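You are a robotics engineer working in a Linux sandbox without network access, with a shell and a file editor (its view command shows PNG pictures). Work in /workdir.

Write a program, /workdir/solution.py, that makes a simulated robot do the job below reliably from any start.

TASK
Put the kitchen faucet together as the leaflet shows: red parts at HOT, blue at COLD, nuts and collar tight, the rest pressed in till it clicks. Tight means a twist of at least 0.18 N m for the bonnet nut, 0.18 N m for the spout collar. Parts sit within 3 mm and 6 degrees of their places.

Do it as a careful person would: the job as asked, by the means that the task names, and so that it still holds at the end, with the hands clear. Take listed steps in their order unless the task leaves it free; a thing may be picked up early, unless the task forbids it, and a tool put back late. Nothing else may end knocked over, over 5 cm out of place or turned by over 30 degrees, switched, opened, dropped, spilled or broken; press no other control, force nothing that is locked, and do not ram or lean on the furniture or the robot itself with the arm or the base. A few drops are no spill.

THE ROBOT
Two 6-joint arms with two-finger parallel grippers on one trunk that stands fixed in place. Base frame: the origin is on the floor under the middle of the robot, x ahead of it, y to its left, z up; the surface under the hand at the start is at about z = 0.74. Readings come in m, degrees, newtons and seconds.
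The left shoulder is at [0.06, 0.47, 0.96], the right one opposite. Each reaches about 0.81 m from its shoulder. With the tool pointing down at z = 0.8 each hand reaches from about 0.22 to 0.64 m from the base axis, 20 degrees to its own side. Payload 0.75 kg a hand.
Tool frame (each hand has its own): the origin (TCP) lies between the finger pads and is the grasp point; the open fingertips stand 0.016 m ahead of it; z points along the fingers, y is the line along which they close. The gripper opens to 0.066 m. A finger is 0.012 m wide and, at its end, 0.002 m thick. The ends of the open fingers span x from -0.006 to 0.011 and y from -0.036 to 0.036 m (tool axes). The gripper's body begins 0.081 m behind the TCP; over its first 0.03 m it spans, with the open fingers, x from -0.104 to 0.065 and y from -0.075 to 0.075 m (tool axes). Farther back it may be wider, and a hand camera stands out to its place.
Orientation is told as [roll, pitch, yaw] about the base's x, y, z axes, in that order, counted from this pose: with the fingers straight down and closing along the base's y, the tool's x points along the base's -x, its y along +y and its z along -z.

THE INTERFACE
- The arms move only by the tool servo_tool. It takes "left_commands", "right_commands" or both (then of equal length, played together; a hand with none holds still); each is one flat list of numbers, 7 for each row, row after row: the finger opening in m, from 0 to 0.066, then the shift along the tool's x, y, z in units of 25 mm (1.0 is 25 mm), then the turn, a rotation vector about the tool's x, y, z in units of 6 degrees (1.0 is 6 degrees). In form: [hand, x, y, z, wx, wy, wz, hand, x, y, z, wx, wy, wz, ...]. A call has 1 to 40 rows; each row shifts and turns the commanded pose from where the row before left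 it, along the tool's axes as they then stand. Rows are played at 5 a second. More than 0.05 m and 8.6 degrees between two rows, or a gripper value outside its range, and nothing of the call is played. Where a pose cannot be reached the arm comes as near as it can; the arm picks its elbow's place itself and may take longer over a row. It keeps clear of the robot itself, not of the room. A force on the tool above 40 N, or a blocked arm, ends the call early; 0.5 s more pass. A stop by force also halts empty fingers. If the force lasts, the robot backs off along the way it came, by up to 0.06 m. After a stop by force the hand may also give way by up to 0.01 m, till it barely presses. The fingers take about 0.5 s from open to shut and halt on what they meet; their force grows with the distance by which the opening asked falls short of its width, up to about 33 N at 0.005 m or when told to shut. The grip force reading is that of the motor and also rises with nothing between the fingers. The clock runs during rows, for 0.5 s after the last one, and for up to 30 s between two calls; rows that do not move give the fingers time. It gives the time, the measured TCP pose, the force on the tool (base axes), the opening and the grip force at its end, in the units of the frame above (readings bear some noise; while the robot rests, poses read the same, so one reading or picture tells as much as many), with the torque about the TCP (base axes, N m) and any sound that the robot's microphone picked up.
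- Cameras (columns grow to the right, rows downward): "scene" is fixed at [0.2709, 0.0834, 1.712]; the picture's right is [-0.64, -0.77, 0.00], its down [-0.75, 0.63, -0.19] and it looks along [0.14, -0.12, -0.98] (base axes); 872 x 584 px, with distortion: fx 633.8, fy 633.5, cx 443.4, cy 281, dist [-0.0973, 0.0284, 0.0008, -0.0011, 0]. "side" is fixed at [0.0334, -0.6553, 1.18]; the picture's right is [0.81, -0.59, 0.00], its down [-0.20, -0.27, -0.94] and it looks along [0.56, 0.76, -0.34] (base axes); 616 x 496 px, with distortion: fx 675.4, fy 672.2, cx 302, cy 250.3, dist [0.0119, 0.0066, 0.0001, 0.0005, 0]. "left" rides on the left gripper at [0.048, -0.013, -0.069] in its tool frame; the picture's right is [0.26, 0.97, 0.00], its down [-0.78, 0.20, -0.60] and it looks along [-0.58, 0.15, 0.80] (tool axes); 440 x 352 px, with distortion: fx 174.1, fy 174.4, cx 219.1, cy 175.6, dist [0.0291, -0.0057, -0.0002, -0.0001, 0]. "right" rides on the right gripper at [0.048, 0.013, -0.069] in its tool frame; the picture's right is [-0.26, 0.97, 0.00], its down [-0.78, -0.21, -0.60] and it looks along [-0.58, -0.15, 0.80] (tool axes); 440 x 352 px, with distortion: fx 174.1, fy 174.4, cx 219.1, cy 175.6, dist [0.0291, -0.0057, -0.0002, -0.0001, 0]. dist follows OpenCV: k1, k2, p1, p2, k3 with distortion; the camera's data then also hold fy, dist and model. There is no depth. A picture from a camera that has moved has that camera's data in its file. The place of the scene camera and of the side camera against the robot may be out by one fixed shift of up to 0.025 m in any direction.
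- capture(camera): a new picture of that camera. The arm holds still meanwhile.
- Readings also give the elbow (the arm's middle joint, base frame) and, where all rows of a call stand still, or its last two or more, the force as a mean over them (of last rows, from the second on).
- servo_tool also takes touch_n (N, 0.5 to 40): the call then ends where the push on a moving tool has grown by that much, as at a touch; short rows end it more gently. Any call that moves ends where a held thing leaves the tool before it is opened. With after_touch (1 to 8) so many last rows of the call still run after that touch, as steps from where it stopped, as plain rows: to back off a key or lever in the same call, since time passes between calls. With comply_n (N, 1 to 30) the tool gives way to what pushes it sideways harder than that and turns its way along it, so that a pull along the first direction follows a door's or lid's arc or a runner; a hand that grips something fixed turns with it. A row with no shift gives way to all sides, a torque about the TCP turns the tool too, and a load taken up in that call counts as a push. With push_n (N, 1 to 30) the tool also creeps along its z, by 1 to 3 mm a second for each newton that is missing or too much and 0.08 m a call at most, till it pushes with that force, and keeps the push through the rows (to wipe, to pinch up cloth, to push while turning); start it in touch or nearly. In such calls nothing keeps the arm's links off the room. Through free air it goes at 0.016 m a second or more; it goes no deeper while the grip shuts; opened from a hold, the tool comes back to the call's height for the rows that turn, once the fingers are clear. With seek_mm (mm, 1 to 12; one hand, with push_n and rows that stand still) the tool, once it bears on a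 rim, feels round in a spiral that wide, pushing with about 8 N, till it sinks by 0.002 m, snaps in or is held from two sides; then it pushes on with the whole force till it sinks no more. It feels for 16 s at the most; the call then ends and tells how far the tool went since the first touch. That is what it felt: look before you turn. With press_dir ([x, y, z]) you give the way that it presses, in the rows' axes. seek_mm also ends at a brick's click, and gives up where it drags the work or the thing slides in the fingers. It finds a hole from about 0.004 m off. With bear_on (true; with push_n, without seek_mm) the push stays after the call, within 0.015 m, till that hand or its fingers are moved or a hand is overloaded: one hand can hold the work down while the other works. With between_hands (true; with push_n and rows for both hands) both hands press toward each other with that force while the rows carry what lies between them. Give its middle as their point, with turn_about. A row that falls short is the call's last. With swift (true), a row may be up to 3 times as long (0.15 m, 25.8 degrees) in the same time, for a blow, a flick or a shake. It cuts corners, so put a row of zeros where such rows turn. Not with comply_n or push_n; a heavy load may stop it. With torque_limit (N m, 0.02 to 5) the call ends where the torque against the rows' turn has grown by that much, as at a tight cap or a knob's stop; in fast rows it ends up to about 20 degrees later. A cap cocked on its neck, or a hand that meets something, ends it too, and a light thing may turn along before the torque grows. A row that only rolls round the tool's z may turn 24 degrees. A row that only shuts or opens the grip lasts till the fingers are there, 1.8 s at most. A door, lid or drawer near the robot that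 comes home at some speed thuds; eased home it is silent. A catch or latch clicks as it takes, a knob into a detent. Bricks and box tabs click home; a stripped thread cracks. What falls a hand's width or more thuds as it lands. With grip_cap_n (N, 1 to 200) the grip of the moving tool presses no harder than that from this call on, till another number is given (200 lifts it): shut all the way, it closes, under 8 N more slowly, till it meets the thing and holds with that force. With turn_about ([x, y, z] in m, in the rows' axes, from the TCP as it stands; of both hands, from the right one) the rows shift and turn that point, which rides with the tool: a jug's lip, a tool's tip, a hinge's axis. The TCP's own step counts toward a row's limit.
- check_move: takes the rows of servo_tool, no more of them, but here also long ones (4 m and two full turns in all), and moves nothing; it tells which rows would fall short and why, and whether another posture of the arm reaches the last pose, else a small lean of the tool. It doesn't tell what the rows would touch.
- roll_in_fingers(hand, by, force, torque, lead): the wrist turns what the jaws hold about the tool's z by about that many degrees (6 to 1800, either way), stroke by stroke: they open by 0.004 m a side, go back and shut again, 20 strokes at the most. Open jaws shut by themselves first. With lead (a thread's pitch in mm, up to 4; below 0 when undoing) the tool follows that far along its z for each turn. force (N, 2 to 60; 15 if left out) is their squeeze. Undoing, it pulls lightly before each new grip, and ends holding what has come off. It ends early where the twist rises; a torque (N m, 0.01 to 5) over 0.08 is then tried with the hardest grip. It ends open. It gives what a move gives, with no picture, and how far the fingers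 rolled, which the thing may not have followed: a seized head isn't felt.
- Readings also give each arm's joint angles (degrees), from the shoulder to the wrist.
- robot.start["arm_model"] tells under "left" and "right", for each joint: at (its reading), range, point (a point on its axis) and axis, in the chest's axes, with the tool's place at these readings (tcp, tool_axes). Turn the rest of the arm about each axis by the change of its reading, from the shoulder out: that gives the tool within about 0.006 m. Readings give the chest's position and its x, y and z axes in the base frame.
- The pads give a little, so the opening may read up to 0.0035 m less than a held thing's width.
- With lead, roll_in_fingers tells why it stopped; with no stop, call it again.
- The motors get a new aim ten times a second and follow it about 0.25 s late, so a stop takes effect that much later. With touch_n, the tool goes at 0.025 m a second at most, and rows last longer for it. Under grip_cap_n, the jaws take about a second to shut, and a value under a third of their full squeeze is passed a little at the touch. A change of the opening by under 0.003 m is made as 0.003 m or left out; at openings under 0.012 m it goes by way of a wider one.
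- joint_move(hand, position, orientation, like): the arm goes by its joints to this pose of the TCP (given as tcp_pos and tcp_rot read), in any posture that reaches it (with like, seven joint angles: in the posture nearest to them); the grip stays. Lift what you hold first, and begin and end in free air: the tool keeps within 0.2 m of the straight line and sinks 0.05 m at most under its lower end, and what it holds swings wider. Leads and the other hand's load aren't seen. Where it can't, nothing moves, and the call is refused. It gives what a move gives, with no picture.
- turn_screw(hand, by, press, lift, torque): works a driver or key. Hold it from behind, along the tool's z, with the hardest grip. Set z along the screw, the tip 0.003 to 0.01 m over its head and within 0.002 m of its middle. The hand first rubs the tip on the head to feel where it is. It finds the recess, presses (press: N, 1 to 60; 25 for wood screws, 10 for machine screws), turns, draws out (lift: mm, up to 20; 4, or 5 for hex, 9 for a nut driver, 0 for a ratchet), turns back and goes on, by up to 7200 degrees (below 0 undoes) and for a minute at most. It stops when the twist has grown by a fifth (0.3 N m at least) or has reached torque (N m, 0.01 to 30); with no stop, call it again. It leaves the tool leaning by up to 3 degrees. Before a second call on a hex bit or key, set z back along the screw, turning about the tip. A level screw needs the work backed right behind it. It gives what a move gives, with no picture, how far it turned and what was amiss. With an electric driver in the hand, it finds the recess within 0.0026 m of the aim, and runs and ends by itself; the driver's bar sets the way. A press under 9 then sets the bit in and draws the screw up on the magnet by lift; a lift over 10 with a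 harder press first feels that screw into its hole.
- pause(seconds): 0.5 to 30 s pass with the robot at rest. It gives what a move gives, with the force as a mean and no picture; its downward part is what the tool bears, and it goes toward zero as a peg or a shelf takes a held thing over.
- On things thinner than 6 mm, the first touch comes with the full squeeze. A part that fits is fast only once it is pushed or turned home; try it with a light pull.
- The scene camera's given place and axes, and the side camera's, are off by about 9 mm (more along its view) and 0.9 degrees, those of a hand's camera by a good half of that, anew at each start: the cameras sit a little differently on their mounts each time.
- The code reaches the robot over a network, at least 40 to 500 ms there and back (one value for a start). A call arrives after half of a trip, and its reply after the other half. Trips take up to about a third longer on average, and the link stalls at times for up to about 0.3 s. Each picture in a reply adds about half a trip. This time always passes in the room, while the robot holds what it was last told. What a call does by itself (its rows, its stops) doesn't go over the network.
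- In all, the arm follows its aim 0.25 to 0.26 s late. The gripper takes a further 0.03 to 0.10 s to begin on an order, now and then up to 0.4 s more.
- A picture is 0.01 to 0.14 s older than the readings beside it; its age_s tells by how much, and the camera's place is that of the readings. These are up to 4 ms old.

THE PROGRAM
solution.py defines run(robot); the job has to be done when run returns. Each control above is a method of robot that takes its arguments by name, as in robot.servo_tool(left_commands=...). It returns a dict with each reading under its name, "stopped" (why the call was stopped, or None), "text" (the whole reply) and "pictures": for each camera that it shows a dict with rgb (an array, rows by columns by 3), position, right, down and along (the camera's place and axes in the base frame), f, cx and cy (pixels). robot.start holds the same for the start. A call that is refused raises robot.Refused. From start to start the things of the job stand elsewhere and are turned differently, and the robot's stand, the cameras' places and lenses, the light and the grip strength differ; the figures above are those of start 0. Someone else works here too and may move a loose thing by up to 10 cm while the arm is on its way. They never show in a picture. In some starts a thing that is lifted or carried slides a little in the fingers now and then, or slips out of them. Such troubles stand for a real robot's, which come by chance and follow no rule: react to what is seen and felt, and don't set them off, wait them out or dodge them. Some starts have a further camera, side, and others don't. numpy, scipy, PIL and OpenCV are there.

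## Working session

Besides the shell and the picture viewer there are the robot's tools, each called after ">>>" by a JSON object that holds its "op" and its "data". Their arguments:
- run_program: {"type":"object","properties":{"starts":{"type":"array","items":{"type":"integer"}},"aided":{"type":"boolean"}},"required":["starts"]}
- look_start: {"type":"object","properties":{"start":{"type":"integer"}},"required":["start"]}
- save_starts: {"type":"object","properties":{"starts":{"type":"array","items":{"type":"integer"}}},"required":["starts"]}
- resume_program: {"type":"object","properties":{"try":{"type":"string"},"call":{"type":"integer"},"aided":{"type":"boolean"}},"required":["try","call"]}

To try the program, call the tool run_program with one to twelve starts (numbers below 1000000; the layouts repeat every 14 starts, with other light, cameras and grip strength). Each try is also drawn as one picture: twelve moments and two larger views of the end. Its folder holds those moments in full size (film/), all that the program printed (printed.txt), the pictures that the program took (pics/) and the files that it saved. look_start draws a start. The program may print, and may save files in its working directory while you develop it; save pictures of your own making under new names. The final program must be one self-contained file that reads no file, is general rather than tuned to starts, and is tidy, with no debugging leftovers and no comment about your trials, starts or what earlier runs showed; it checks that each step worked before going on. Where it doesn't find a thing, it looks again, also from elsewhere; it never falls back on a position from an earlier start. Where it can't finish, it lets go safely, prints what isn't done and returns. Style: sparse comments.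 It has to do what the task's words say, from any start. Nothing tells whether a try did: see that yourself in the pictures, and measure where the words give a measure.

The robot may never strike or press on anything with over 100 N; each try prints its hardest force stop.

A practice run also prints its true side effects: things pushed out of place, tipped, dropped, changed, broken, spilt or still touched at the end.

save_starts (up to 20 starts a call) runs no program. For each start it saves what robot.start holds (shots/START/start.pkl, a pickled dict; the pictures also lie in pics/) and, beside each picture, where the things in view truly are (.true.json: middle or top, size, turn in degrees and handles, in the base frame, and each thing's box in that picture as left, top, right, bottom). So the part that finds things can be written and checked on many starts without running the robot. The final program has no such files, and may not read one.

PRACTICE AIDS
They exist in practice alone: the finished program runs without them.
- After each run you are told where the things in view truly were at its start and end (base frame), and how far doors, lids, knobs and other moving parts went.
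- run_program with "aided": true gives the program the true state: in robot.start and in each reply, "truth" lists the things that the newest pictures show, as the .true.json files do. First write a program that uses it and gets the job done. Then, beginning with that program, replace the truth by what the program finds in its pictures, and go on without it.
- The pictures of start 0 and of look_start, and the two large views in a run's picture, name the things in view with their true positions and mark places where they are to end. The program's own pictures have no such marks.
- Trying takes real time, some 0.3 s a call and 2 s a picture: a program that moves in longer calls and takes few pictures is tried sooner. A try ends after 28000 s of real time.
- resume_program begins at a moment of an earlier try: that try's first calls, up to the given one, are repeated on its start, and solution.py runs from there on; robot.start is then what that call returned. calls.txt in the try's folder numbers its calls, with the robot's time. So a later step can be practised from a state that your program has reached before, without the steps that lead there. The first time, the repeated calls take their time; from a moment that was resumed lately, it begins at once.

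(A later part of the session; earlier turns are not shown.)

```bash
cd /workdir && cat src/e_room.py; sed -n 1,200p src/f_job.py
```

```text
# ---------------------------------------------------------------- the work area

class Thing:
    def __init__(self, shape, T):
        self.shape, self.T, self.seated, self.fitted = shape, T, False, False

    @property
    def p(self):
        return self.T[:3, 3]

    @property
    def yaw(self):
        return np.arctan2(self.T[1, 0] - self.T[0, 1], self.T[0, 0] + self.T[1, 1])

    def on(self, port):
        return norm((self.p - port)[:2]) < .008 and self.p[2] > SLAB


class Room:
    """What stands where, in the faucet's frame."""

    def __init__(self):
        self.things = []

    def faucet(self, eye):
        """The edges of the faucet as far as it's built."""
        fitted = [(t.shape, t.T, apply(inv(t.T), eye)) for t in self.things if t.fitted and t.shape is not SPOUT]
        edges = joined([faucet_body(eye)] + [placed(T, shape(near)) for shape, T, near in fitted])
        seen = np.ones(len(edges[0]), bool)
        for shape, T, near in fitted:
            seen &= ~shape.hides(apply(inv(T), edges[0]), near)
        return [e[seen] for e in edges]

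    def top(self, port):
        """The height of what's built on a port."""
        return max([PORT_TOP] + [t.p[2] + t.shape.height for t in self.things if t.fitted and t.on(port)])

    def gaps(self, P, skip=()):
        """The distance of each point from the furniture, the faucet and the things."""
        leaflet = np.c_[.11 + .4 * (P[:, 2] - TABLE) - P[:, 0], abs(P[:, 1] - .07) - .26, P[:, 2] - 1.02]
        gaps = [outside(leaflet), outside(SHELF - P[:, :2]), box_distance(P, (-.0643, -.159, 0), (.0643, .159, SLAB)),
                box_distance(P, (-.031, -.135, 0), (.031, .135, DECK))]
        gaps = np.min(gaps + [cylinder_distance(P - centre, outer, 0, PORT_TOP) for centre, outer, _ in PORTS], 0)
        for thing in self.things:
            near = norm(P - thing.p, axis=1) < (.3 if thing.shape.period > np.pi else .13)
            if thing not in skip and near.any():
                gaps[near] = np.minimum(gaps[near], thing.shape.distance(apply(inv(thing.T), P[near])))
        return gaps

    def gap(self, P, skip=()):
        return min(P[:, 2].min() - TABLE, self.gaps(P, skip).min())

    def travel(self, arm, goal, opening=None, margin=.025):
        """Takes a hand to a pose by a way that keeps clear of everything."""
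        body = gripper_points(max(arm.width, opening or 0))
        if arm.thing:
            body = np.r_[body, apply(arm.held, arm.thing.shape.points)]
        gap = lambda T: self.gap(apply(T, body), [arm.thing])
        ends, best = [(T[:3, 3], gap(T)) for T in (arm.tool, goal)], (-np.inf, None)
        if arm.inverse(goal) is None:
            raise Trouble(f"the {arm.side} hand can't reach {goal[:3, 3].round(3)}")
        for stops in self.detours(arm, goal):
            if any(arm.inverse(stop) is None for stop in stops):
                continue
            path, slack = [arm.q], np.inf
            for stop in stops + [goal]:
                path += arm.route(stop, start=path[-1])
            for a, b in zip(path, path[1:]):
                for T in (arm.forward((a + b) / 2)[0], arm.forward(b)[0]):
                    slack = min(slack, gap(T) - min(margin, *(g + .15 * norm(T[:3, 3] - p) for p, g in ends)))
                if slack < best[0]:
                    break
            best = max(best, (slack, path[1:]), key=lambda b: b[0])
            if slack > -.002:
                break
        if best[0] < -.015:
            raise Trouble(f"no free way for the {arm.side} hand to {goal[:3, 3].round(3)}")
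        arm.follow(best[1], opening=opening)

    @staticmethod
    def detours(arm, goal):
        """Lists of stops on the way to a pose, the shorter ones first."""
        def over(T, z, back):
            stop = pose(-back * heading(arm.azimuth(T[:3, 3])) + max(0, z - T[2, 3]) * UP) @ T
            return [stop] if norm(stop - T) > .005 else []

        here, ways = arm.tool, [[]]
        for z, back in itertools.product(np.arange(.86, 1.15, .04), (0, .05, .1)):
            hub = hand_pose([-.21, arm.sign * .12, z], -arm.sign * 10 * DEG)
            ways += [over(here, z, back) + via + over(goal, z, back) for via in ([], [hub])]
        length = lambda way: norm(np.diff([T[:3, 3] for T in [here, *way, goal]], axis=0), axis=1).sum() + .02 * len(way)
        return sorted(ways, key=length)

    def strain(self, arm, T, opening, skip=()):
        """How awkward and how cramped a pose of a hand is."""
        q = arm.inverse(T) if T[2, 2] < -.4 else None
        if q is None:
            return np.inf
        gap = self.gap(apply(T, gripper_points(opening)) + 5 * MM * UP, skip)
        terms = [max(0, 66 * DEG - q[2]) / (15 * DEG), q[3] / (60 * DEG), q[5] / (100 * DEG),
                 np.arccos(-T[2, 2]) / (40 * DEG), max(0, .012 - gap) / .004]
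        return norm(terms) ** 2 if gap > -.002 else np.inf

    def take_stock(self, pics):
        """Finds the loose things anew in pictures."""
        self.things = [t for t in self.things if t.seated]
        for shape, count, places in STOCK:
            yaws = {0: [0], np.pi / 2: np.arange(6) * 15 * DEG, 2 * np.pi: span(36 * DEG, 6 * DEG)}[shape.period]
            missing = lambda: sum(t.shape is shape for t in self.things) < count
            for area, z in places:
                fits = [fit_upright([pic for pic in pics if norm(pic.T[:3, 3] - T[:3, 3]) < .45], shape, T)
                        for T in (scan(pics, shape, *area, z, yaws, count + 4) if missing() else [])]
                for fit in sorted(fits, key=lambda f: -f.quality * f.support / (f.support + 20)):
                    if missing() and fit.quality > .38 and not self.taken(shape, fit.T):
                        self.things.append(Thing(shape, fit.T))

    def taken(self, shape, T, skip=None):
        """Tells whether another part stands in that place."""
        return isinstance(shape, Part) and any(t is not skip and isinstance(t.shape, Part) and norm((t.p - T[:3, 3])[:2]) < .02 for t in self.things)


def fit_upright(pics, shape, T):
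    return Fit([(pic, pic.T) for pic in pics], shape, T, spread([3, 3, .3], [1 if shape is SPOUT else .3] * 2 + [8 if shape.period else .01]))


# ---------------------------------------------------------------- the job

class Recipe:
    """How a part is taken and fitted, in mm: the grip's height over its foot, the fingers' opening and the widths that they
    may close to; the foot's height over the port where it enters, where it comes to rest and where it's home."""

    def __init__(self, grip, opening, widths, mouth, rest, home, finish, leans=(0, 10, 20, 28, 35, 42)):
        self.grip, self.opening, self.mouth, self.rest, self.home = np.array([grip, opening, mouth, rest, home]) * MM
        self.widths, self.finish, self.leans = np.array(widths) * MM, finish, np.array(leans) * DEG

    def holds(self, width):
        return self.widths[0] < width < self.widths[1]

    def grasp(self, azimuth, lean):
        """The tool's pose in the part's frame."""
        return hand_pose(self.grip * UP, azimuth, lean) @ pose(-PAD)


RECIPES = {
    BUSHING: Recipe(27, 42, (22.5, 28), 0, -17, -20, "push"),
    **dict.fromkeys((RED_CARTRIDGE, BLUE_CARTRIDGE), Recipe(34, 38, (12, 17.5), 0, -24, -25, "push")),
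    COLLAR: Recipe(16, 56, (35, 42), 9, -5.5, -10.3, "screw"),
    NUT: Recipe(11, 54, (32, 38.5), 3, -5, -10, "screw"),
    SPOUT: Recipe(85, 45, (14.5, 19), 15, -23, -26, "click", (45, 50, 55)),
    HANDLE: Recipe(25, 42, (19, 30), 31, 17, 14.7, "click"),
    **dict.fromkeys((RED_BUTTON, BLUE_BUTTON), Recipe(12.5, 34, (14, 19), 47, 46, 42.3, "click"))}
STEPS = [(BUSHING, MIDDLE), (RED_CARTRIDGE, HOT), (BLUE_CARTRIDGE, COLD), (COLLAR, MIDDLE), (NUT, HOT), (NUT, COLD),
         (SPOUT, MIDDLE), (HANDLE, HOT), (HANDLE, COLD), (RED_BUTTON, HOT), (BLUE_BUTTON, COLD)]
# The left hand's x, y, z, azimuth and lean; the right hand's are their mirror images.
VIEWS = [(-.13, .11, 1.04, -15, 5), (-.06, .2, 1.03, -90, 0), (-.08, .14, 1.03, 50, 0), (-.21, .17, .94, -10, 0),
         (-.19, .05, .92, -80, 0), (-.17, .04, .93, 30, 0), (-.06, .07, .93, -40, 10), (0, .03, .92, -50, 30)]
PARK, WATCH = (-.25, .3, 1.02, 0, 0), (-.21, .08, 1.08, -20, 15)
ROUND_ABOUT = np.arange(-180, 180, 15) * DEG
TIGHT, PITCH = .45, .005 / (1050 * DEG)


def stance(arm, x, y, z, azimuth, lean):
    return hand_pose([x, arm.sign * y, z], arm.sign * azimuth * DEG, lean * DEG)


def standing(arm, foot, yaw):
    """The tool's pose that stands the held part upright."""
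    return upright(foot, yaw) @ inv(arm.held)


class Job:
    def __init__(self, robot):
        self.arms, self.room, self.done = [Arm(robot, side) for side in ("left", "right")], Room(), 0
        self.arm = None

    def begin(self):
        for arm in self.arms:
            arm.fold()
            arm.jump(arm.inverse(stance(arm, *PARK)))
        self.survey()

    def build(self, shape, port):
        for _ in range(10):
            try:
                thing = next((t for t in self.room.things if t.shape is shape and t.seated and t.on(port)), None)
                if not thing:
                    self.arm = next((arm for arm in self.arms if arm.thing), None) or self.fetch(shape, port)
                    self.insert(self.arm, port)
                    thing = self.release(self.arm, port)
                return self.finish(thing, port)
            except Trouble as trouble:
                print(f"{shape.name}: {trouble}")
                self.recover(trouble)
        raise Trouble(f"gave up on the {shape.name}")

    def recover(self, trouble):
        lost = isinstance(trouble, Lost)
        for arm in self.arms:
            if arm.thing and not RECIPES[arm.thing.shape].holds(arm.width):
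                arm.thing, lost = None, True
            if arm.thing:
                self.withdraw(arm)
            elif self.room.gap(apply(arm.tool, gripper_points(arm.width))) < .01:
                arm.grip(max(arm.opening, arm.width + .012))
                self.withdraw(arm)
        if lost:
            self.survey()

    def withdraw(self, arm, by=.035):
        arm.move(pose(by * UP) @ arm.tool, .008, load=0)

    def park(self, arm):
        if norm(arm.miss(stance(arm, *PARK))[:3]) > .04:
            self.room.travel(arm, stance(arm, *PARK))

    def other(self, arm):
        return self.arms[arm is self.arms[0]]

    def travel(self, arm, goal, opening=None):
        self.park(self.other(arm))
        self.room.travel(arm, goal, opening)

    # Looking

    def look(self, arm):
        pic = arm.look()
        arm.register(pic, self.room.faucet)
        return pic

    def survey(self):
        """Calibrates both arms on the faucet and finds the loose things."""
        pics = []
        for arm in self.arms:
            for view in VIEWS:
                if self.room.strain(arm, stance(arm, *view), OPEN + .03) > 5:
                    continue
                self.travel(arm, stance(arm, *view), OPEN)
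                if not arm.finger_fit:
                    arm.find_fingers()
                pic = arm.look()
                if arm.register(pic, self.room.faucet) or len(arm.sightings) > 3:
                    pics.append(pic)
        self.room.take_stock(pics)

    def locate(self, arm, thing, wide=False):
        """Looks at a loose thing from close by. Tells how far it is from where it was thought to be."""
        pic, shape, before = self.look(arm), thing.shape, thing.p
        fits = [fit_upright([pic], shape, thing.T)]
        if wide:
            yaws = thing.yaw + span(min(shape.period / 2, 45 * DEG), 11 * DEG)
            fits += [fit_upright([pic], shape, T) for T in scan([pic], shape, thing.p[:2] - .03, thing.p[:2] + .03, thing.p[2], yaws, 3)]
        fit = max(fits, key=lambda f: f.quality * f.support * (1.15 if f is fits[0] else not self.room.taken(shape, f.T, thing)))
        if fit.quality < .3:
            raise Lost(f"the {shape.name} isn't in its place")
        thing.T = fit.T
        return norm(thing.p - before)

    def inspect(self, arm, watcher=None):
        """Measures how the part sits in the fingers, and where the faucet is."""
        shape, pic = arm.thing.shape, arm.look()
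        behind = copy.deepcopy(pic)
        for hull in shape.hulls():
            behind.cover(apply(inv(arm.eye) @ arm.held, hull), 5)
        arm.register(behind, self.room.faucet)
        views = [(pic, arm.eye)]
        if watcher:
            far = self.look(watcher)
            views.append((far, inv(arm.tool) @ far.T))
        pads = inv(arm.gripped) @ pose(PAD, expm([np.pi / 2, 0, 0]))
        cov = lambda deg: adjoint(pads) @ spread([1.5, 1.5, .3], [.6, .6, deg]) @ adjoint(pads).T + spread(.01, [.01, .01, 2])
        model = HELD_SPOUT if shape is SPOUT else shape
        slides = pads @ lattice(*[span(.009, .0015)] * 2, [0], span(20 * DEG, 4 * DEG)) @ inv(pads)
        fit, slid = Fit(views, model, arm.gripped, cov(.7)), search(views, model, arm.gripped, cov(3), slides)
        if slid.quality * slid.support > 1.3 * fit.quality * fit.support:
            fit, arm.gripped = slid, slid.T
        arm.held = fit.T
        return fit

    def check(self, arm, thing, port):
        """Tells how far over its home a part is seen to sit on a port."""
        pic, recipe = self.look(arm), RECIPES[thing.shape]
        home = upright(port + (PORT_TOP + recipe.home) * UP, thing.yaw)
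        rises = lattice([0], [0], np.arange(-.002, recipe.mouth - recipe.home, .001), [0])
        fit = search([(pic, pic.T)], thing.shape, home, spread([.4, .4, 3], [.5, .5, 4 if thing.shape.period else .01]), rises)
        thing.T = fit.T
        return fit.T[2, 3] - home[2, 3], fit.quality

    # Planning

    def berth(self, arm, shape, grasp, foot, free=False):
        """The strain and the yaw of the easiest way to set a part down."""
        yaws = np.arange(0, 2 * np.pi, shape.period) if shape.period and not free else ROUND_ABOUT
        options = [(np.inf, 0.)]
        for yaw in yaws:
            T = upright(foot, yaw) @ grasp
            if -T[:2, 0] @ heading(arm.azimuth(foot))[:2] > 0:
                options.append((max(self.room.strain(arm, pose(z * UP) @ T, RECIPES[shape].opening, [arm.thing]) for z in (0, .05)), yaw))
        return min(options)

    def grasps(self, arm, thing):
        """The strain and the pose of the easiest grasp at each lean."""
        recipe, found = RECIPES[thing.shape], []
        azimuths = {HANDLE: np.arange(1, 8, 2) * np.pi / 4, SPOUT: np.array([75, 90]) * DEG}.get(thing.shape, ROUND_ABOUT)
        for lean in recipe.leans:
            options = []
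            for azimuth in azimuths:
                grasp = recipe.grasp(azimuth, lean)
                T = thing.T @ grasp
                if -T[:2, 0] @ heading(arm.azimuth(thing.p))[:2] > -.3:
                    options.append((self.room.strain(arm, T, recipe.opening, [thing]), grasp))
            found += sorted(options, key=lambda o: o[0])[:1]
        return [option for option in found if option[0] < np.inf]

    def plan(self, thing, foot, arms, free=False):
        """The strain, the arm and the grasp with which a thing is best taken to a place."""
        options = [(np.inf, None, None)]
        for arm in arms:
            options += [(strain + self.berth(arm, thing.shape, grasp, foot, free)[0], arm, grasp) for strain, grasp in self.grasps(arm, thing)]
        return min(options, key=lambda o: o[0])

    def clearings(self, thing):
        """Free places on the table between the arms, the best first."""
        spots = grid((-.22, -.12, TABLE), (-.1, .12, TABLE), .015)[::2]
```

```bash
cd /workdir && sed -n 200,420p src/f_job.py; cat devjob.py lib.py o.sh mont.py
```

```text
        spots = grid((-.22, -.12, TABLE), (-.1, .12, TABLE), .015)[::2]
        room = np.min([self.room.gaps(spots + z * UP, [thing]) for z in (.01, .03)], 0)
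        return spots[np.argsort(norm(spots[:, :2] - [-.17, 0], axis=1) / 8 - np.minimum(room, .06))]

    # Handling

    def fetch(self, shape, port):
        """Gets a part into a hand that can fit it, by way of the table if that hand can't reach it."""
        home = port + (PORT_TOP + RECIPES[shape].home) * UP
        for _ in range(5):
            loose = [t for t in self.room.things if t.shape is shape and not t.seated]
            if not loose:
                raise Lost(f"no {shape.name} in sight")
            thing = max(loose, key=lambda t: t.on(port) + t.p[1] * port[1])
            strain, arm, grasp = self.plan(thing, home, self.arms)
            detour = self.relay(thing, home) if strain > 4 and shape is not SPOUT else None
            if detour and detour[0] < strain:
                _, arm, grasp, spot = detour
                if self.pick(arm, thing, grasp):
                    self.set_down(arm, spot)
            elif strain == np.inf:
                raise Lost(f"the {shape.name} is out of reach")
            elif self.pick(arm, thing, grasp):
                return arm
        raise Trouble(f"couldn't get hold of the {shape.name}")

    def relay(self, thing, home):
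        """A plan to stand a thing where it's easier to take."""
        options, T = [], thing.T
        for spot in self.clearings(thing)[:9:3]:
            first, arm, grasp = self.plan(thing, spot, self.arms, True)
            if first < np.inf:
                thing.T = upright(spot, self.berth(arm, thing.shape, grasp, spot, True)[1])
                options.append((first + self.plan(thing, home, self.arms)[0] + 2, arm, grasp, spot))
                thing.T = T
                if options[-1][0] < 7:
                    break
        return min(options, key=lambda o: o[0], default=None)

    def pick(self, arm, thing, grasp):
        """Takes a thing, unless it turns out to stand elsewhere."""
        shape, recipe = thing.shape, RECIPES[thing.shape]
        goal = lambda back=0.: thing.T @ grasp @ pose(-back * UP)
        self.travel(arm, goal(min(shape.height - recipe.grip + .026, .05) / -grasp[2, 2]), recipe.opening)
        if self.locate(arm, thing, True) > .008:
            return False
        for back, pace in ((.016, .012), (0, .006)):
            arm.move(goal(back), pace)
            arm.settle(goal(back), within=(.8 if back == 0 else 2) * MM)
            self.locate(arm, thing)
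        arm.settle(goal(), within=MM, tries=2)
        arm.grip(0, grip_cap_n=200)
        if not recipe.holds(arm.width):
            raise Lost(f"the fingers closed to {arm.width / MM:.0f} mm")
        arm.thing, arm.held = thing, inv(arm.tool) @ thing.T
        arm.held[1, 3] -= apply(arm.held, recipe.grip * UP)[1]
        arm.gripped = arm.held
        edge = np.clip(thing.p[:2], (-.0643, -.159), (.0643, .159))
        away, reach = np.r_[thing.p[:2] - edge, 0], .035 if shape is HANDLE else shape.radius + .004
        if thing.p[2] < TABLE + 2 * MM and 0 < norm(away) < reach:
            arm.move(pose(away * (reach / norm(away) - 1) + 2 * MM * UP) @ arm.tool, .006, load=0)
        for _ in range(3 if shape is SPOUT else 2):
            self.withdraw(arm, .02)
        self.inspect(arm)
        return True

    def set_down(self, arm, spot):
        strain, yaw = self.berth(arm, arm.thing.shape, inv(arm.held), spot, True)
        at = lambda z: standing(arm, spot + z * UP, yaw)
        self.travel(arm, at(.03))
        self.inspect(arm)
        for z in (.008, .002):
            arm.move(at(z), .006)
            arm.settle(at(z), arm.held[:3, 3])
        arm.move(at(-.002), .002, load=0)
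        self.release(arm)

    def release(self, arm, port=None):
        thing, thing.T = arm.thing, arm.tool @ arm.held
        thing.T = upright(np.r_[thing.p[:2], TABLE] if port is None else port + thing.p[2] * UP, thing.yaw)
        arm.grip(RECIPES[thing.shape].opening)
        arm.thing, thing.seated = None, port is not None
        arm.move(arm.tool @ pose(-.03 * UP), .008, load=0)
        return thing

    def finish(self, thing, port):
        recipe = RECIPES[thing.shape]
        if recipe.finish == "screw":
            self.screw(thing, port)
        rise, quality = self.check(self.arm, thing, port)
        thing.T = upright(port + (PORT_TOP + recipe.home) * UP, thing.yaw)
        thing.fitted = True

    def insert(self, arm, port):
        """Lowers the held part onto a port and presses it home."""
        shape, recipe = arm.thing.shape, RECIPES[arm.thing.shape]
        strain, yaw = self.berth(arm, shape, inv(arm.held), port + (PORT_TOP + recipe.home) * UP)
        if strain == np.inf:
            self.set_down(arm, self.clearings(arm.thing)[0])
            raise Trouble(f"the {shape.name} sits askew in the fingers")
        shift = np.zeros(3)
        at = lambda z: standing(arm, port + shift + (PORT_TOP + z) * UP, yaw)
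        level = lambda: (arm.tool @ arm.held)[2, 3] - PORT_TOP
        push = lambda z, force: arm.move(at(z), .004, load=-force * UP, tip=arm.held[:3, 3])
        self.travel(arm, at(self.room.top(port) - PORT_TOP + .018))
        watcher = self.other(arm) if shape is SPOUT else None
        if watcher:
            self.room.travel(watcher, stance(watcher, *WATCH), OPEN)
        for attempt in range(8):
            shift = 1.5 * MM * heading(2.2 * attempt) * (attempt > 1)
            self.align(arm, at, recipe.mouth + (.005 if watcher else .003), watcher)
            push(max(recipe.mouth - .005, recipe.rest - .001), 0)
            entered = lambda: level() < recipe.mouth - .0035 or recipe.mouth - recipe.rest < .003
            for force in (3, 6, 10):
                if not entered() and (force < 10 or level() < recipe.mouth - MM):
                    push(level(), force)
            if entered():
                push(recipe.rest, 0)
                if watcher:
                    self.align(arm, at, recipe.rest, watcher)
                if self.press(arm, recipe, push, level):
                    return
            push(level(), 0)
            push(recipe.mouth + .006, 0)
        raise Trouble(f"the {shape.name} won't go in")

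    def align(self, arm, at, z, watcher):
        for i in range(5):
            self.inspect(arm, watcher)
            miss = arm.miss(at(z), arm.held[:3, 3])
            if i and norm(miss[:2]) < .7 * MM and abs(miss[2]) < 2 * MM and norm(miss[3:]) < 1.5 * DEG:
                return
            if norm(miss[:3]) > 4 * MM:
                arm.move(at(z), .005)
            arm.settle(at(z), arm.held[:3, 3], .5 * MM)

    def press(self, arm, recipe, push, level):
        arm.sounds.clear()
        for force in [4] if recipe.finish == "screw" else range(4, 33, 4):
            push(min(level(), recipe.rest), force)
            if arm.sounds or recipe.finish == "push" and force > 14 and level() < recipe.home + MM:
                break
        depth = level()
        push(depth, 0)
        return bool(arm.sounds) if recipe.finish == "click" else depth < (recipe.rest if recipe.finish == "screw" else recipe.home) + .003

    def strokes(self, thing, port):
        """The arm, the lean and the azimuths for the longest easy stroke round a port."""
        recipe, options = RECIPES[thing.shape], []
        home = pose(port + (PORT_TOP + recipe.home) * UP)
        for arm, lean in itertools.product(self.arms, recipe.leans):
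            azimuths = arm.azimuth(port) + np.arange(60, -61, -10) * DEG
            strains = np.array([self.room.strain(arm, home @ recipe.grasp(a, lean), recipe.opening, [thing]) for a in azimuths])
            options += [(strains[i:j + 1].max() + 20 / (j - i), arm, lean, azimuths[i:j + 1:2])
                        for i, j in itertools.combinations(range(len(azimuths)), 2) if (j - i) % 2 == 0]
        strain, *best = min(options, key=lambda o: o[0])
        if strain == np.inf:
            raise Trouble(f"no room to turn the {thing.shape.name}")
        return best

    def screw(self, thing, port):
        """Turns a nut down stroke by stroke, till a gentle grip slips on it twice running."""
        recipe = RECIPES[thing.shape]
        arm, lean, azimuths = self.strokes(thing, port)
        at = lambda azimuth: pose(thing.p) @ recipe.grasp(azimuth, lean)
        arc = lambda a, b: [q for q in (arm.inverse(at(x)) for x in np.linspace(a, b, 2 + int(abs(b - a) / (7.5 * DEG)))[1:]) if q is not None]
        self.arm, turned, tight = arm, 0., 0
        thing.T = upright(port + np.clip(thing.p[2], PORT_TOP + recipe.home, PORT_TOP + recipe.rest) * UP)
        self.travel(arm, at(azimuths[0]) @ pose(-.03 * UP), recipe.opening)
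        arm.move(at(azimuths[0]), .01)
        self.look(arm)
        while tight < 2:
            if turned > 2000 * DEG:
                raise Trouble(f"the {thing.shape.name} doesn't get tight")
            arm.settle(at(azimuths[0]), within=1.2 * MM, tries=2)
            arm.grip(0, grip_cap_n=21 if turned < 1300 * DEG else 200)
            if not recipe.holds(arm.width):
                thing.seated = False
                raise Lost(f"the fingers closed to {arm.width / MM:.0f} mm")
            for a, b in zip(azimuths, azimuths[1:]):
                arm.follow(arc(a, b), load=-3 * UP * (turned < 200 * DEG))
                turned, tight = turned + a - b, tight + 1 if arm.torque[2] > TIGHT else 0
                thing.T[2, 3] = max(thing.p[2] - PITCH * (a - b), PORT_TOP + recipe.home)
                if tight == 2:
                    break
            arm.follow(arc(a, b)[-1:], load=0, opening=recipe.opening, rest=3)
            if tight < 2:
                arm.follow(arc(b, azimuths[0]))
        arm.move(arm.tool @ pose(-.03 * UP), .008, load=0)

    def leave(self):
        """Puts down what a hand still holds and takes the hands clear."""
        for arm in self.arms:
            if arm.thing:
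                self.set_down(arm, self.clearings(arm.thing)[0])
            self.park(arm)


def run(robot):
    job = Job(robot)
    try:
        job.begin()
        for step in STEPS:
            job.build(*step)
            job.done += 1
    except (Trouble, robot.Refused) as trouble:
        print(trouble)
    job.leave()
    left = [shape.name for shape, _ in STEPS[job.done:]]
    print("Not fitted: " + ", ".join(left) if left else "The faucet is together.")
from dev import *
import json,functools
from PIL import Image
NAMES={'red valve cartridge':RED_CARTRIDGE,'blue valve cartridge':BLUE_CARTRIDGE,'red index button':RED_BUTTON,'blue index button':BLUE_BUTTON,'bonnet nut':NUT,'spout collar':COLLAR,'cross handle':HANDLE,'spout bushing':BUSHING,'spout board':SPOUT_BOARD,'cartridge board':CARTRIDGE_BOARD,'gooseneck spout':SPOUT}
G=dict(job=None,rb=None,B=None,pics=[],depth=0)
def true_base(arms):
    l,r=[apply(pose(a.errors[:3])@a.base,a.points[1]) for a in arms]; d=l-r
    return upright((l+r)/2*[1,1,0],np.arctan2(d[1],d[0])-np.pi/2)@pose([-.06,0,0])
def f1(x): return '['+' '.join(f'{v:.1f}' for v in np.ravel(x))+']'
def yawof(T): return np.degrees(logm(T[:3,:3])[2])
def tiltof(T): return np.degrees(np.arccos(np.clip(T[2,2],-1,1)))
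def tru(shape,p):
    rb=G['rb']; B=G['B'] if G['B'] is not None else true_base(G['job'].arms)
    c=[t for t in rb.truth or [] if NAMES.get(t['name']) is shape]
    if not c: return ''
    pos=lambda t:apply(B@upright([*t['centre'][:2],t['foot_top_z'][0]],(t['yaw']+90)*DEG),[.0565*(shape is SPOUT),0,0])
    t=min(c,key=lambda t:norm(pos(t)-p))
    return f"| true-est {f1((pos(t)-p)*1000)} yaw {t['yaw']+90:.0f} tilt {t['tilt']}"
def log(*a): rb=G['rb']; say(rb.n,f't{rb.time:.0f}',*a)
def state(a): return f"{a.side[0]} F{f1(a.force)} Mz {a.torque[2]:.2f} w {a.width*1000:.1f}"
def partstate(a):
    T=a.tool@a.held; port=min((HOT,MIDDLE,COLD),key=lambda c:norm((T[:3,3]-c)[:2]))+PORT_TOP*UP
    return f"foot{f1((T[:3,3]-port)*1000)} tilt{f1(np.degrees(T[:2,2]))}"+(f" yaw {yawof(T):.1f}" if a.thing.shape.period else '')
def hook(cls,name,after=None,before=None):
    f=getattr(cls,name)
    @functools.wraps(f)
    def g(*a,**k):
        if G['rb'] is None: return f(*a,**k)
        c=before(*a,**k) if before else None
        r=f(*a,**k)
        if after: after(r,c,*a,**k)
        return r
    setattr(cls,name,g)
def note(pic,L):
    if G['pics']: G['pics'][-1]['L']+=L
def a_look(pic,c,a): G['pics'].append(dict(n=G['rb'].n,side=a.side,pic=pic,eye=a.eye,w=a.width,L=[],tag='',q=a.q,held=a.held if a.thing else None)); 
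hook(Arm,'look',a_look)
def a_reg(ok,T0,a,pic,model=None):
    G['pics'][-1]['T']=pic.T; G['pics'][-1]['ok']=ok; G['reg']='reg'+(f1((untwist(inv(T0)@pic.T)*S6)[:3]) if ok else '-')
hook(Arm,'register',a_reg,lambda a,pic,model=None:pic.T)
def shname(s): return next(k for k,v in SHAPES.items() if v is s)
def mark(tag,*L):
    P=G['pics'][-1]; P['tag']=tag; P['L']+=[(shname(s),T) for s,T in L]
_fu=fit_upright
def b_loc(job,a,th,wide=False): G['fits']=[]; return th.T
def a_loc(d,T0,job,a,th,wide=False):
    f=next(f for f in G['fits'] if f.T is th.T); mark('locate',(th.shape,th.T))
    log('  locate',G['reg'],f'q {f.quality:.2f} s {f.support:.0f} alt',f1([10*g.quality for g in G['fits'] if norm(g.T[:3,3]-th.p)>.004]),'d',f1((untwist(inv(T0)@th.T)*S6)[[0,1,5]]),tru(th.shape,th.p))
import lib
def fit_upright_logged(*a):
    f=_fu(*a); G.setdefault('fits',[]).append(f); return f
lib.__dict__['fit_upright']=fit_upright_logged
hook(Job,'locate',a_loc,b_loc)
def a_insp(f,h0,job,a,w=None):
    T=a.tool@a.held
    for P in G['pics'][-1-bool(w):]: P['tag']='inspect'; P['L'].append((shname(HELD_SPOUT if a.thing.shape is SPOUT else a.thing.shape),T))
    log('  inspect'+'-SLID'*(a.gripped is f.T),G['reg'],f'q {f.quality:.2f} s {f.support:.0f} d',f1((np.r_[apply(a.held,RECIPES[a.thing.shape].grip*UP)-apply(h0,RECIPES[a.thing.shape].grip*UP),logm(a.held[:3,:3]@h0[:3,:3].T)])*S6),f'w {a.width*1000:.1f}',partstate(a),tru(a.thing.shape,T[:3,3]))
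hook(Job,'inspect',a_insp,lambda job,a,w=None:a.held)
def a_check(r,c,job,a,th,port): mark('check',(th.shape,th.T)); log('  CHECK',th.shape.name,G['reg'],f'rise {r[0]*1000:.1f} q {r[1]:.2f} yaw {yawof(th.T):.1f}',tru(th.shape,port+UP*(PORT_TOP+RECIPES[th.shape].home)))
hook(Job,'check',a_check)
def b_pick(job,a,th,g):
    T=th.T@g; log(' pick',a.side,th.shape.name,f1(th.p*1000),f'az {np.degrees(np.arctan2(-T[1,1]*0-T[0,1],T[1,1])):.0f} lean {np.degrees(np.arccos(-T[2,2])):.0f} strain {job.room.strain(a,T,RECIPES[th.shape].opening,[th]):.1f}')
hook(Job,'pick',None,b_pick)
hook(Job,'set_down',lambda r,c,job,a,s:log(' set down'),lambda job,a,s:log(' set_down',f1(s*1000)))
hook(Job,'berth',lambda r,c,*a,**k:G.__setitem__('berth',r))
hook(Job,'strokes',lambda r,c,*a:log('  strokes',r[0].side,np.degrees(r[1]).round(),np.degrees(r[2][[0,-1]]).round()))
hook(Job,'recover',None,lambda job,t:log('TROUBLE',type(t).__name__,str(t)[:200]))
def a_follow(r,c,a,path,load=None,tip=None,**k):
    if load is not None and a.thing and norm((a.tool@a.held)[:2,3]*[1,0])<.01 and abs((a.tool@a.held)[1,3])<.12: log(f'   push {norm(a.load):.0f}',state(a),partstate(a),a.reply.get('heard') or '')
    elif load is not None and not a.thing and a.opening==0: G.setdefault('mz',[]).append(f"{a.torque[2]*100:.0f}"+(a.reply.get('heard') or '')); G['last']=state(a)
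    elif G.get('mz'): log('   stroke',' '.join(G.pop('mz')),G['last'])
    elif a.reply.get('heard'): log('   heard',a.reply['heard'])
hook(Arm,'follow',a_follow)
hook(Arm,'grip',lambda r,c,a,o,**k:log('  grip',state(a),a.squeeze,a.reply.get('heard') or '') if o==0 and k.get('grip_cap_n')==200 else None)
def a_stock(r,c,room,pics):
    job=G['job']; rb=G['rb']
    log('stock',len(pics),'pics:',', '.join(f"{t.shape.name} {f1(t.p*1000)}" for t in room.things if not t.fitted))
    if G['B'] is None and rb.truth:
        B=true_base(job.arms); seen={(t['name'],tuple(t['centre'][:2])):t for l in rb.log[-40:] for t in l[-1].get('truth') or []}; P=[];Q=[]
        for t in seen.values():
            sh=NAMES.get(t['name'])
            for th in room.things:
                if th.shape is sh and isinstance(sh,Part) and sh is not SPOUT and norm((apply(B,t['centre'])-th.p)[:2])<.02: P.append(t['centre'][:2]); Q.append(th.p[:2])
        P,Q=np.array(P),np.array(Q); z=lambda X:(X-X.mean(0))@[1,1j]; ang=np.angle((z(Q)*z(P).conj()).sum()); R=expm(UP*ang); G['B']=pose(np.r_[Q.mean(0),0]-R@np.r_[P.mean(0),0],R); log('B',f1(G['B'][:3,3]*1000),np.degrees(ang).round(1))
hook(Room,'take_stock',a_stock)
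def save(name):
    job=G['job']; rb=G['rb']
    P(open(f'ck_{name}.pkl','wb')).dump((rb.n,[{k:v for k,v in a.__dict__.items() if k!='robot'} for a in job.arms],dict(room=job.room,done=job.done,B=G['B'],rest={k:v for k,v in job.__dict__.items() if k not in('arms','room','done')})))
def b_build(job,shape,port): save(job.done); log('STEP',job.done,shape.name,f'cpu {time.process_time():.0f}')
hook(Job,'build',None,b_build)
def load(path,rb):
    arms,ex=restore(path,rb); job=Job.__new__(Job); job.__dict__.update(ex.get('rest',{})); job.arms,job.room,job.done=arms,ex['room'],ex['done']; G['B']=ex['B']; return job
def final():
    rb=G['rb']
    if not rb.truth: return
    T={}
    for c in('scene','left','right'):
        for t in rb.capture(camera=c).get('truth') or []: T[t['name'],tuple(t['centre'])]=t
    rb.truth=list(T.values()); bad=[]
    for sh,port in STEPS:
        s=tru(sh,port+UP*(PORT_TOP+RECIPES[sh].home)); say('FINAL',sh.name,s)
def dump():
    out=[]
    for p in G['pics']:
        d={k:v for k,v in p.items() if k!='pic'}; d.setdefault('T',p['pic'].T); out.append(d)
    pickle.dump(out,open('pics.pkl','wb')); pickle.dump([(n,name,{a:b for a,b in k.items() if not a.endswith('commands')},r) for n,name,k,r in G['rb'].log],open('log.pkl','wb'))
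def driver(ck=None,upto=len(STEPS),only=None):
    def run(robot):
        rb=Proxy(robot); LOG[0]=None; G.update(rb=rb,B=None,pics=[]); t0=time.process_time()
        try:
            if ck:
                job=G['job']=load(ck,rb)
                for a in job.arms: a.read(robot.start) if a.side+'_tcp_pos' in robot.start else None
            else:
                job=G['job']=Job(rb); job.begin()
            try:
                for i in range(job.done,upto):
                    if only is None or i in only: job.build(*STEPS[i])
                    job.done+=1
                save(job.done)
            except (Trouble,robot.Refused) as t: log('GAVE UP',t); print('GAVE UP',t)
            job.leave(); final(); log('END done',job.done,f'cpu {time.process_time()-t0:.0f}'); print('done',job.done)
        except Exception: say(traceback.format_exc()); print(traceback.format_exc()[-500:])
        finally: dump()
    return run
def picture(run,d):
    f=f"/workdir/runs/{run}/pics/{d['n']-d.get('off',0):03d}_{d['side']}"; j=json.load(open(f+'.json')); j=j.get('camera',j); j['rgb']=np.array(Image.open(f+'.png').convert('RGB')); p=Picture(j); p.T=d['T']
    for h in gripper_hulls(d['w']): p.cover(apply(inv(d['eye']),h))
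    return p
import glob as _g
for _f in sorted(_g.glob('/workdir/src/*.py')): exec(compile(open(_f).read(),_f,'exec'))
import pickle,sys,time
from mont import mont
np.set_printoptions(precision=2,suppress=True,linewidth=190)
S6=np.r_[[1000]*3,[1/DEG]*3]
def overlay(pic,L,s=2,gamma=.7,crop=None,mask=True):
    """L: list of (T model->camera, model, colour)"""
    im=cv2.resize((255*(np.clip(pic.rgb[...,::-1],0,255)/255.)**gamma).astype(np.uint8),None,fx=s,fy=s,interpolation=cv2.INTER_CUBIC)
    if mask:
        cs=cv2.findContours(cv2.resize(1-pic.free,None,fx=s,fy=s,interpolation=cv2.INTER_NEAREST),cv2.RETR_LIST,cv2.CHAIN_APPROX_SIMPLE)[0]; cv2.drawContours(im,cs,-1,(255,128,0),1)
    for T,model,col in L:
        E=model(inv(T)[:3,3]); u,n,ok=pic.project(T,E)
        for p in u[ok]: cv2.circle(im,tuple(np.round(((p+.5)*s-.5)*16).astype(int).tolist()),12,col,-1,cv2.LINE_AA,4)
    if crop is not None: im=im[crop[1]*s:crop[3]*s,crop[0]*s:crop[2]*s]
    return im
d=$(ls -d runs/* | tail -1); [ -n "$2" ] && d=runs/$2; echo $d; sed 's/  */ /g; s/\[ /[/g; s/ \]/]/g' $d/out.txt | tail -n +${1:-1} | cut -c1-${W:-260}
import cv2, numpy as np, sys
def mont(files,out='v/a.png',cols=3,s=1.0,crop=None,label=True):
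    ims=[]
    for f in files:
        im=cv2.imread(f) if isinstance(f,str) else f
        if crop: im=im[crop[1]:crop[3],crop[0]:crop[2]]
        im=cv2.resize(im,None,fx=s,fy=s,interpolation=cv2.INTER_CUBIC if s>1 else cv2.INTER_AREA)
        if label and isinstance(f,str): cv2.putText(im,f.split('/')[-1][:-4],(3,14),0,0.5,(0,255,0),1)
        ims.append(im)
    H=max(i.shape[0] for i in ims); W=max(i.shape[1] for i in ims)
    cols=min(cols,len(ims)); rows=(len(ims)+cols-1)//cols
    c=np.zeros((rows*H,cols*W,3),np.uint8)
    for j,im in enumerate(ims): c[(j//cols)*H:(j//cols)*H+im.shape[0],(j%cols)*W:(j%cols)*W+im.shape[1]]=im
    cv2.imwrite(out,c)
if __name__=='__main__':
    mont(sys.argv[3:],cols=int(sys.argv[1]),s=float(sys.argv[2]))
def grid(f,s=2,crop=None,step=20,gamma=0.7):
    im=cv2.imread(f) if isinstance(f,str) else f
    x0,y0,x1,y1=crop or (0,0,im.shape[1],im.shape[0])
    im=(255*(im[y0:y1,x0:x1]/255.)**gamma).astype(np.uint8)
    im=cv2.resize(im,None,fx=s,fy=s,interpolation=cv2.INTER_CUBIC)
    for x in range(-(-x0//step)*step,x1,step):
        X=int((x-x0+.5)*s); cv2.putText(im,str(x),(X-10,12),0,0.35,(0,255,0),1)
        for y in range(-(-y0//step)*step,y1,step): cv2.circle(im,(X,int((y-y0+.5)*s)),1,(0,255,0),-1)
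    for y in range(-(-y0//step)*step,y1,step): cv2.putText(im,str(y),(0,int((y-y0+.5)*s)+4),0,0.35,(0,255,0),1)
    return im
```

```bash
cd /workdir && cat dev.py; ls runs | tail -12; W=170 sh o.sh 1 026_start31 | grep -n "STEP"
```

```text
from lib import *
import os,traceback
class Proxy:
    def __init__(s,robot): s._r=robot; s.start=robot.start; s.Refused=robot.Refused; s.n=0; s.log=[]; s.truth=robot.start.get('truth'); s.time=0
    def __getattr__(s,name):
        def f(**k):
            s.n+=1
            r=getattr(s._r,name)(**k)
            if r.get('truth'): s.truth=r['truth']
            s.time=r.get('time',s.time)
            s.log.append((s.n,name,k,{a:b for a,b in r.items() if a not in('pictures',)}))
            return r
        return f
LOG=[None]
def say(*a):
    if LOG[0] is None: LOG[0]=open('out.txt','w')
    print(*a,file=LOG[0],flush=True)
def extras(r): return {k:str(v)[:110] for k,v in r.items() if not k.startswith(('left_','right_','chest','text','truth','pictures','time','stops so','stopped in')) and 'joints allow' not in k and v is not None}
def show(a,tag='',goal=None):
    T=a.tool; say(a.robot.n,f't{a.robot.time:.0f}',tag,a.side[0],'p',(T[:3,3]*1000).round(1) if goal is None else (a.miss(goal)*S6).round(1),'F',a.force.round(1),'M',a.torque.round(2),'w',round(a.width*1000,1),a.squeeze,'lag',np.degrees(a.q-a.aim).round(1),extras(a.reply) or '')
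SHAPES={k:v for k,v in globals().items() if isinstance(v,(Part,Board))}
class P(pickle.Pickler):
    def persistent_id(s,o): return next((k for k,v in SHAPES.items() if v is o),None)
class U(pickle.Unpickler):
    def persistent_load(s,k): return SHAPES[k]
def checkpoint(name,arms,**extra):
    rb=arms[0].robot
    P(open(f'ck_{name}.pkl','wb')).dump((rb.n,[{k:v for k,v in a.__dict__.items() if k!='robot'} for a in arms],extra)); say('CHECKPOINT',name,rb.n)
def restore(path,rb):
    n,ds,extra=U(open(path,'rb')).load(); rb.n=n; arms=[]
    for d in ds: a=Arm.__new__(Arm); a.__dict__.update(d); a.robot=rb; arms.append(a); a.__dict__.setdefault('load',np.zeros(6))
    return arms,extra
SHOTS=[]
def keep(pic,a,tag,**k): SHOTS.append(dict(tag=tag,side=a.side if a else None,pic=slim(pic),tool=a.tool if a else None,eye=a.eye if a else None,w=a.width if a else None,truth=a.robot.truth if a else None,**k))
def slim(pic): d=dict(pic.__dict__); d.pop('known',0); d['rgb']=d['rgb'].astype(np.float16); d['free']=d['free'].copy(); return d
def fat(d): p=Picture.__new__(Picture); p.__dict__.update(d); p.rgb=p.rgb.astype(np.float32); return p
def shots(run):
    S=pickle.load(open(f'/workdir/runs/{run}/shots.pkl','rb'))
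    for s in S: s['pic']=fat(s['pic'])
    return S
def harness(f):
    def run(robot):
        rb=Proxy(robot); LOG[0]=None; SHOTS.clear()
        try: f(rb)
        except Exception: say(traceback.format_exc()); print(traceback.format_exc()[-600:])
        finally: pickle.dump(SHOTS,open('shots.pkl','wb')); pickle.dump(rb.log,open('log.pkl','wb'))
    return run
022_start33
022_start34
025_start28
025_start30
026_start28
026_start29
026_start31
026_start32
026_start35
026_start36
026_start37
026_start38
4:39 t87 STEP 0 spout bushing cpu 38
24:78 t174 STEP 1 red cartridge cpu 57
63:251 t636 STEP 2 blue cartridge cpu 215
90:311 t754 STEP 3 spout collar cpu 227
125:461 t1069 STEP 4 bonnet nut cpu 234
157:611 t1375 STEP 5 bonnet nut cpu 240
207:822 t1800 STEP 6 spout cpu 248
231:891 t1907 STEP 7 cross handle cpu 254
252:924 t1985 STEP 8 cross handle cpu 262
270:958 t2050 STEP 9 red button cpu 266
```

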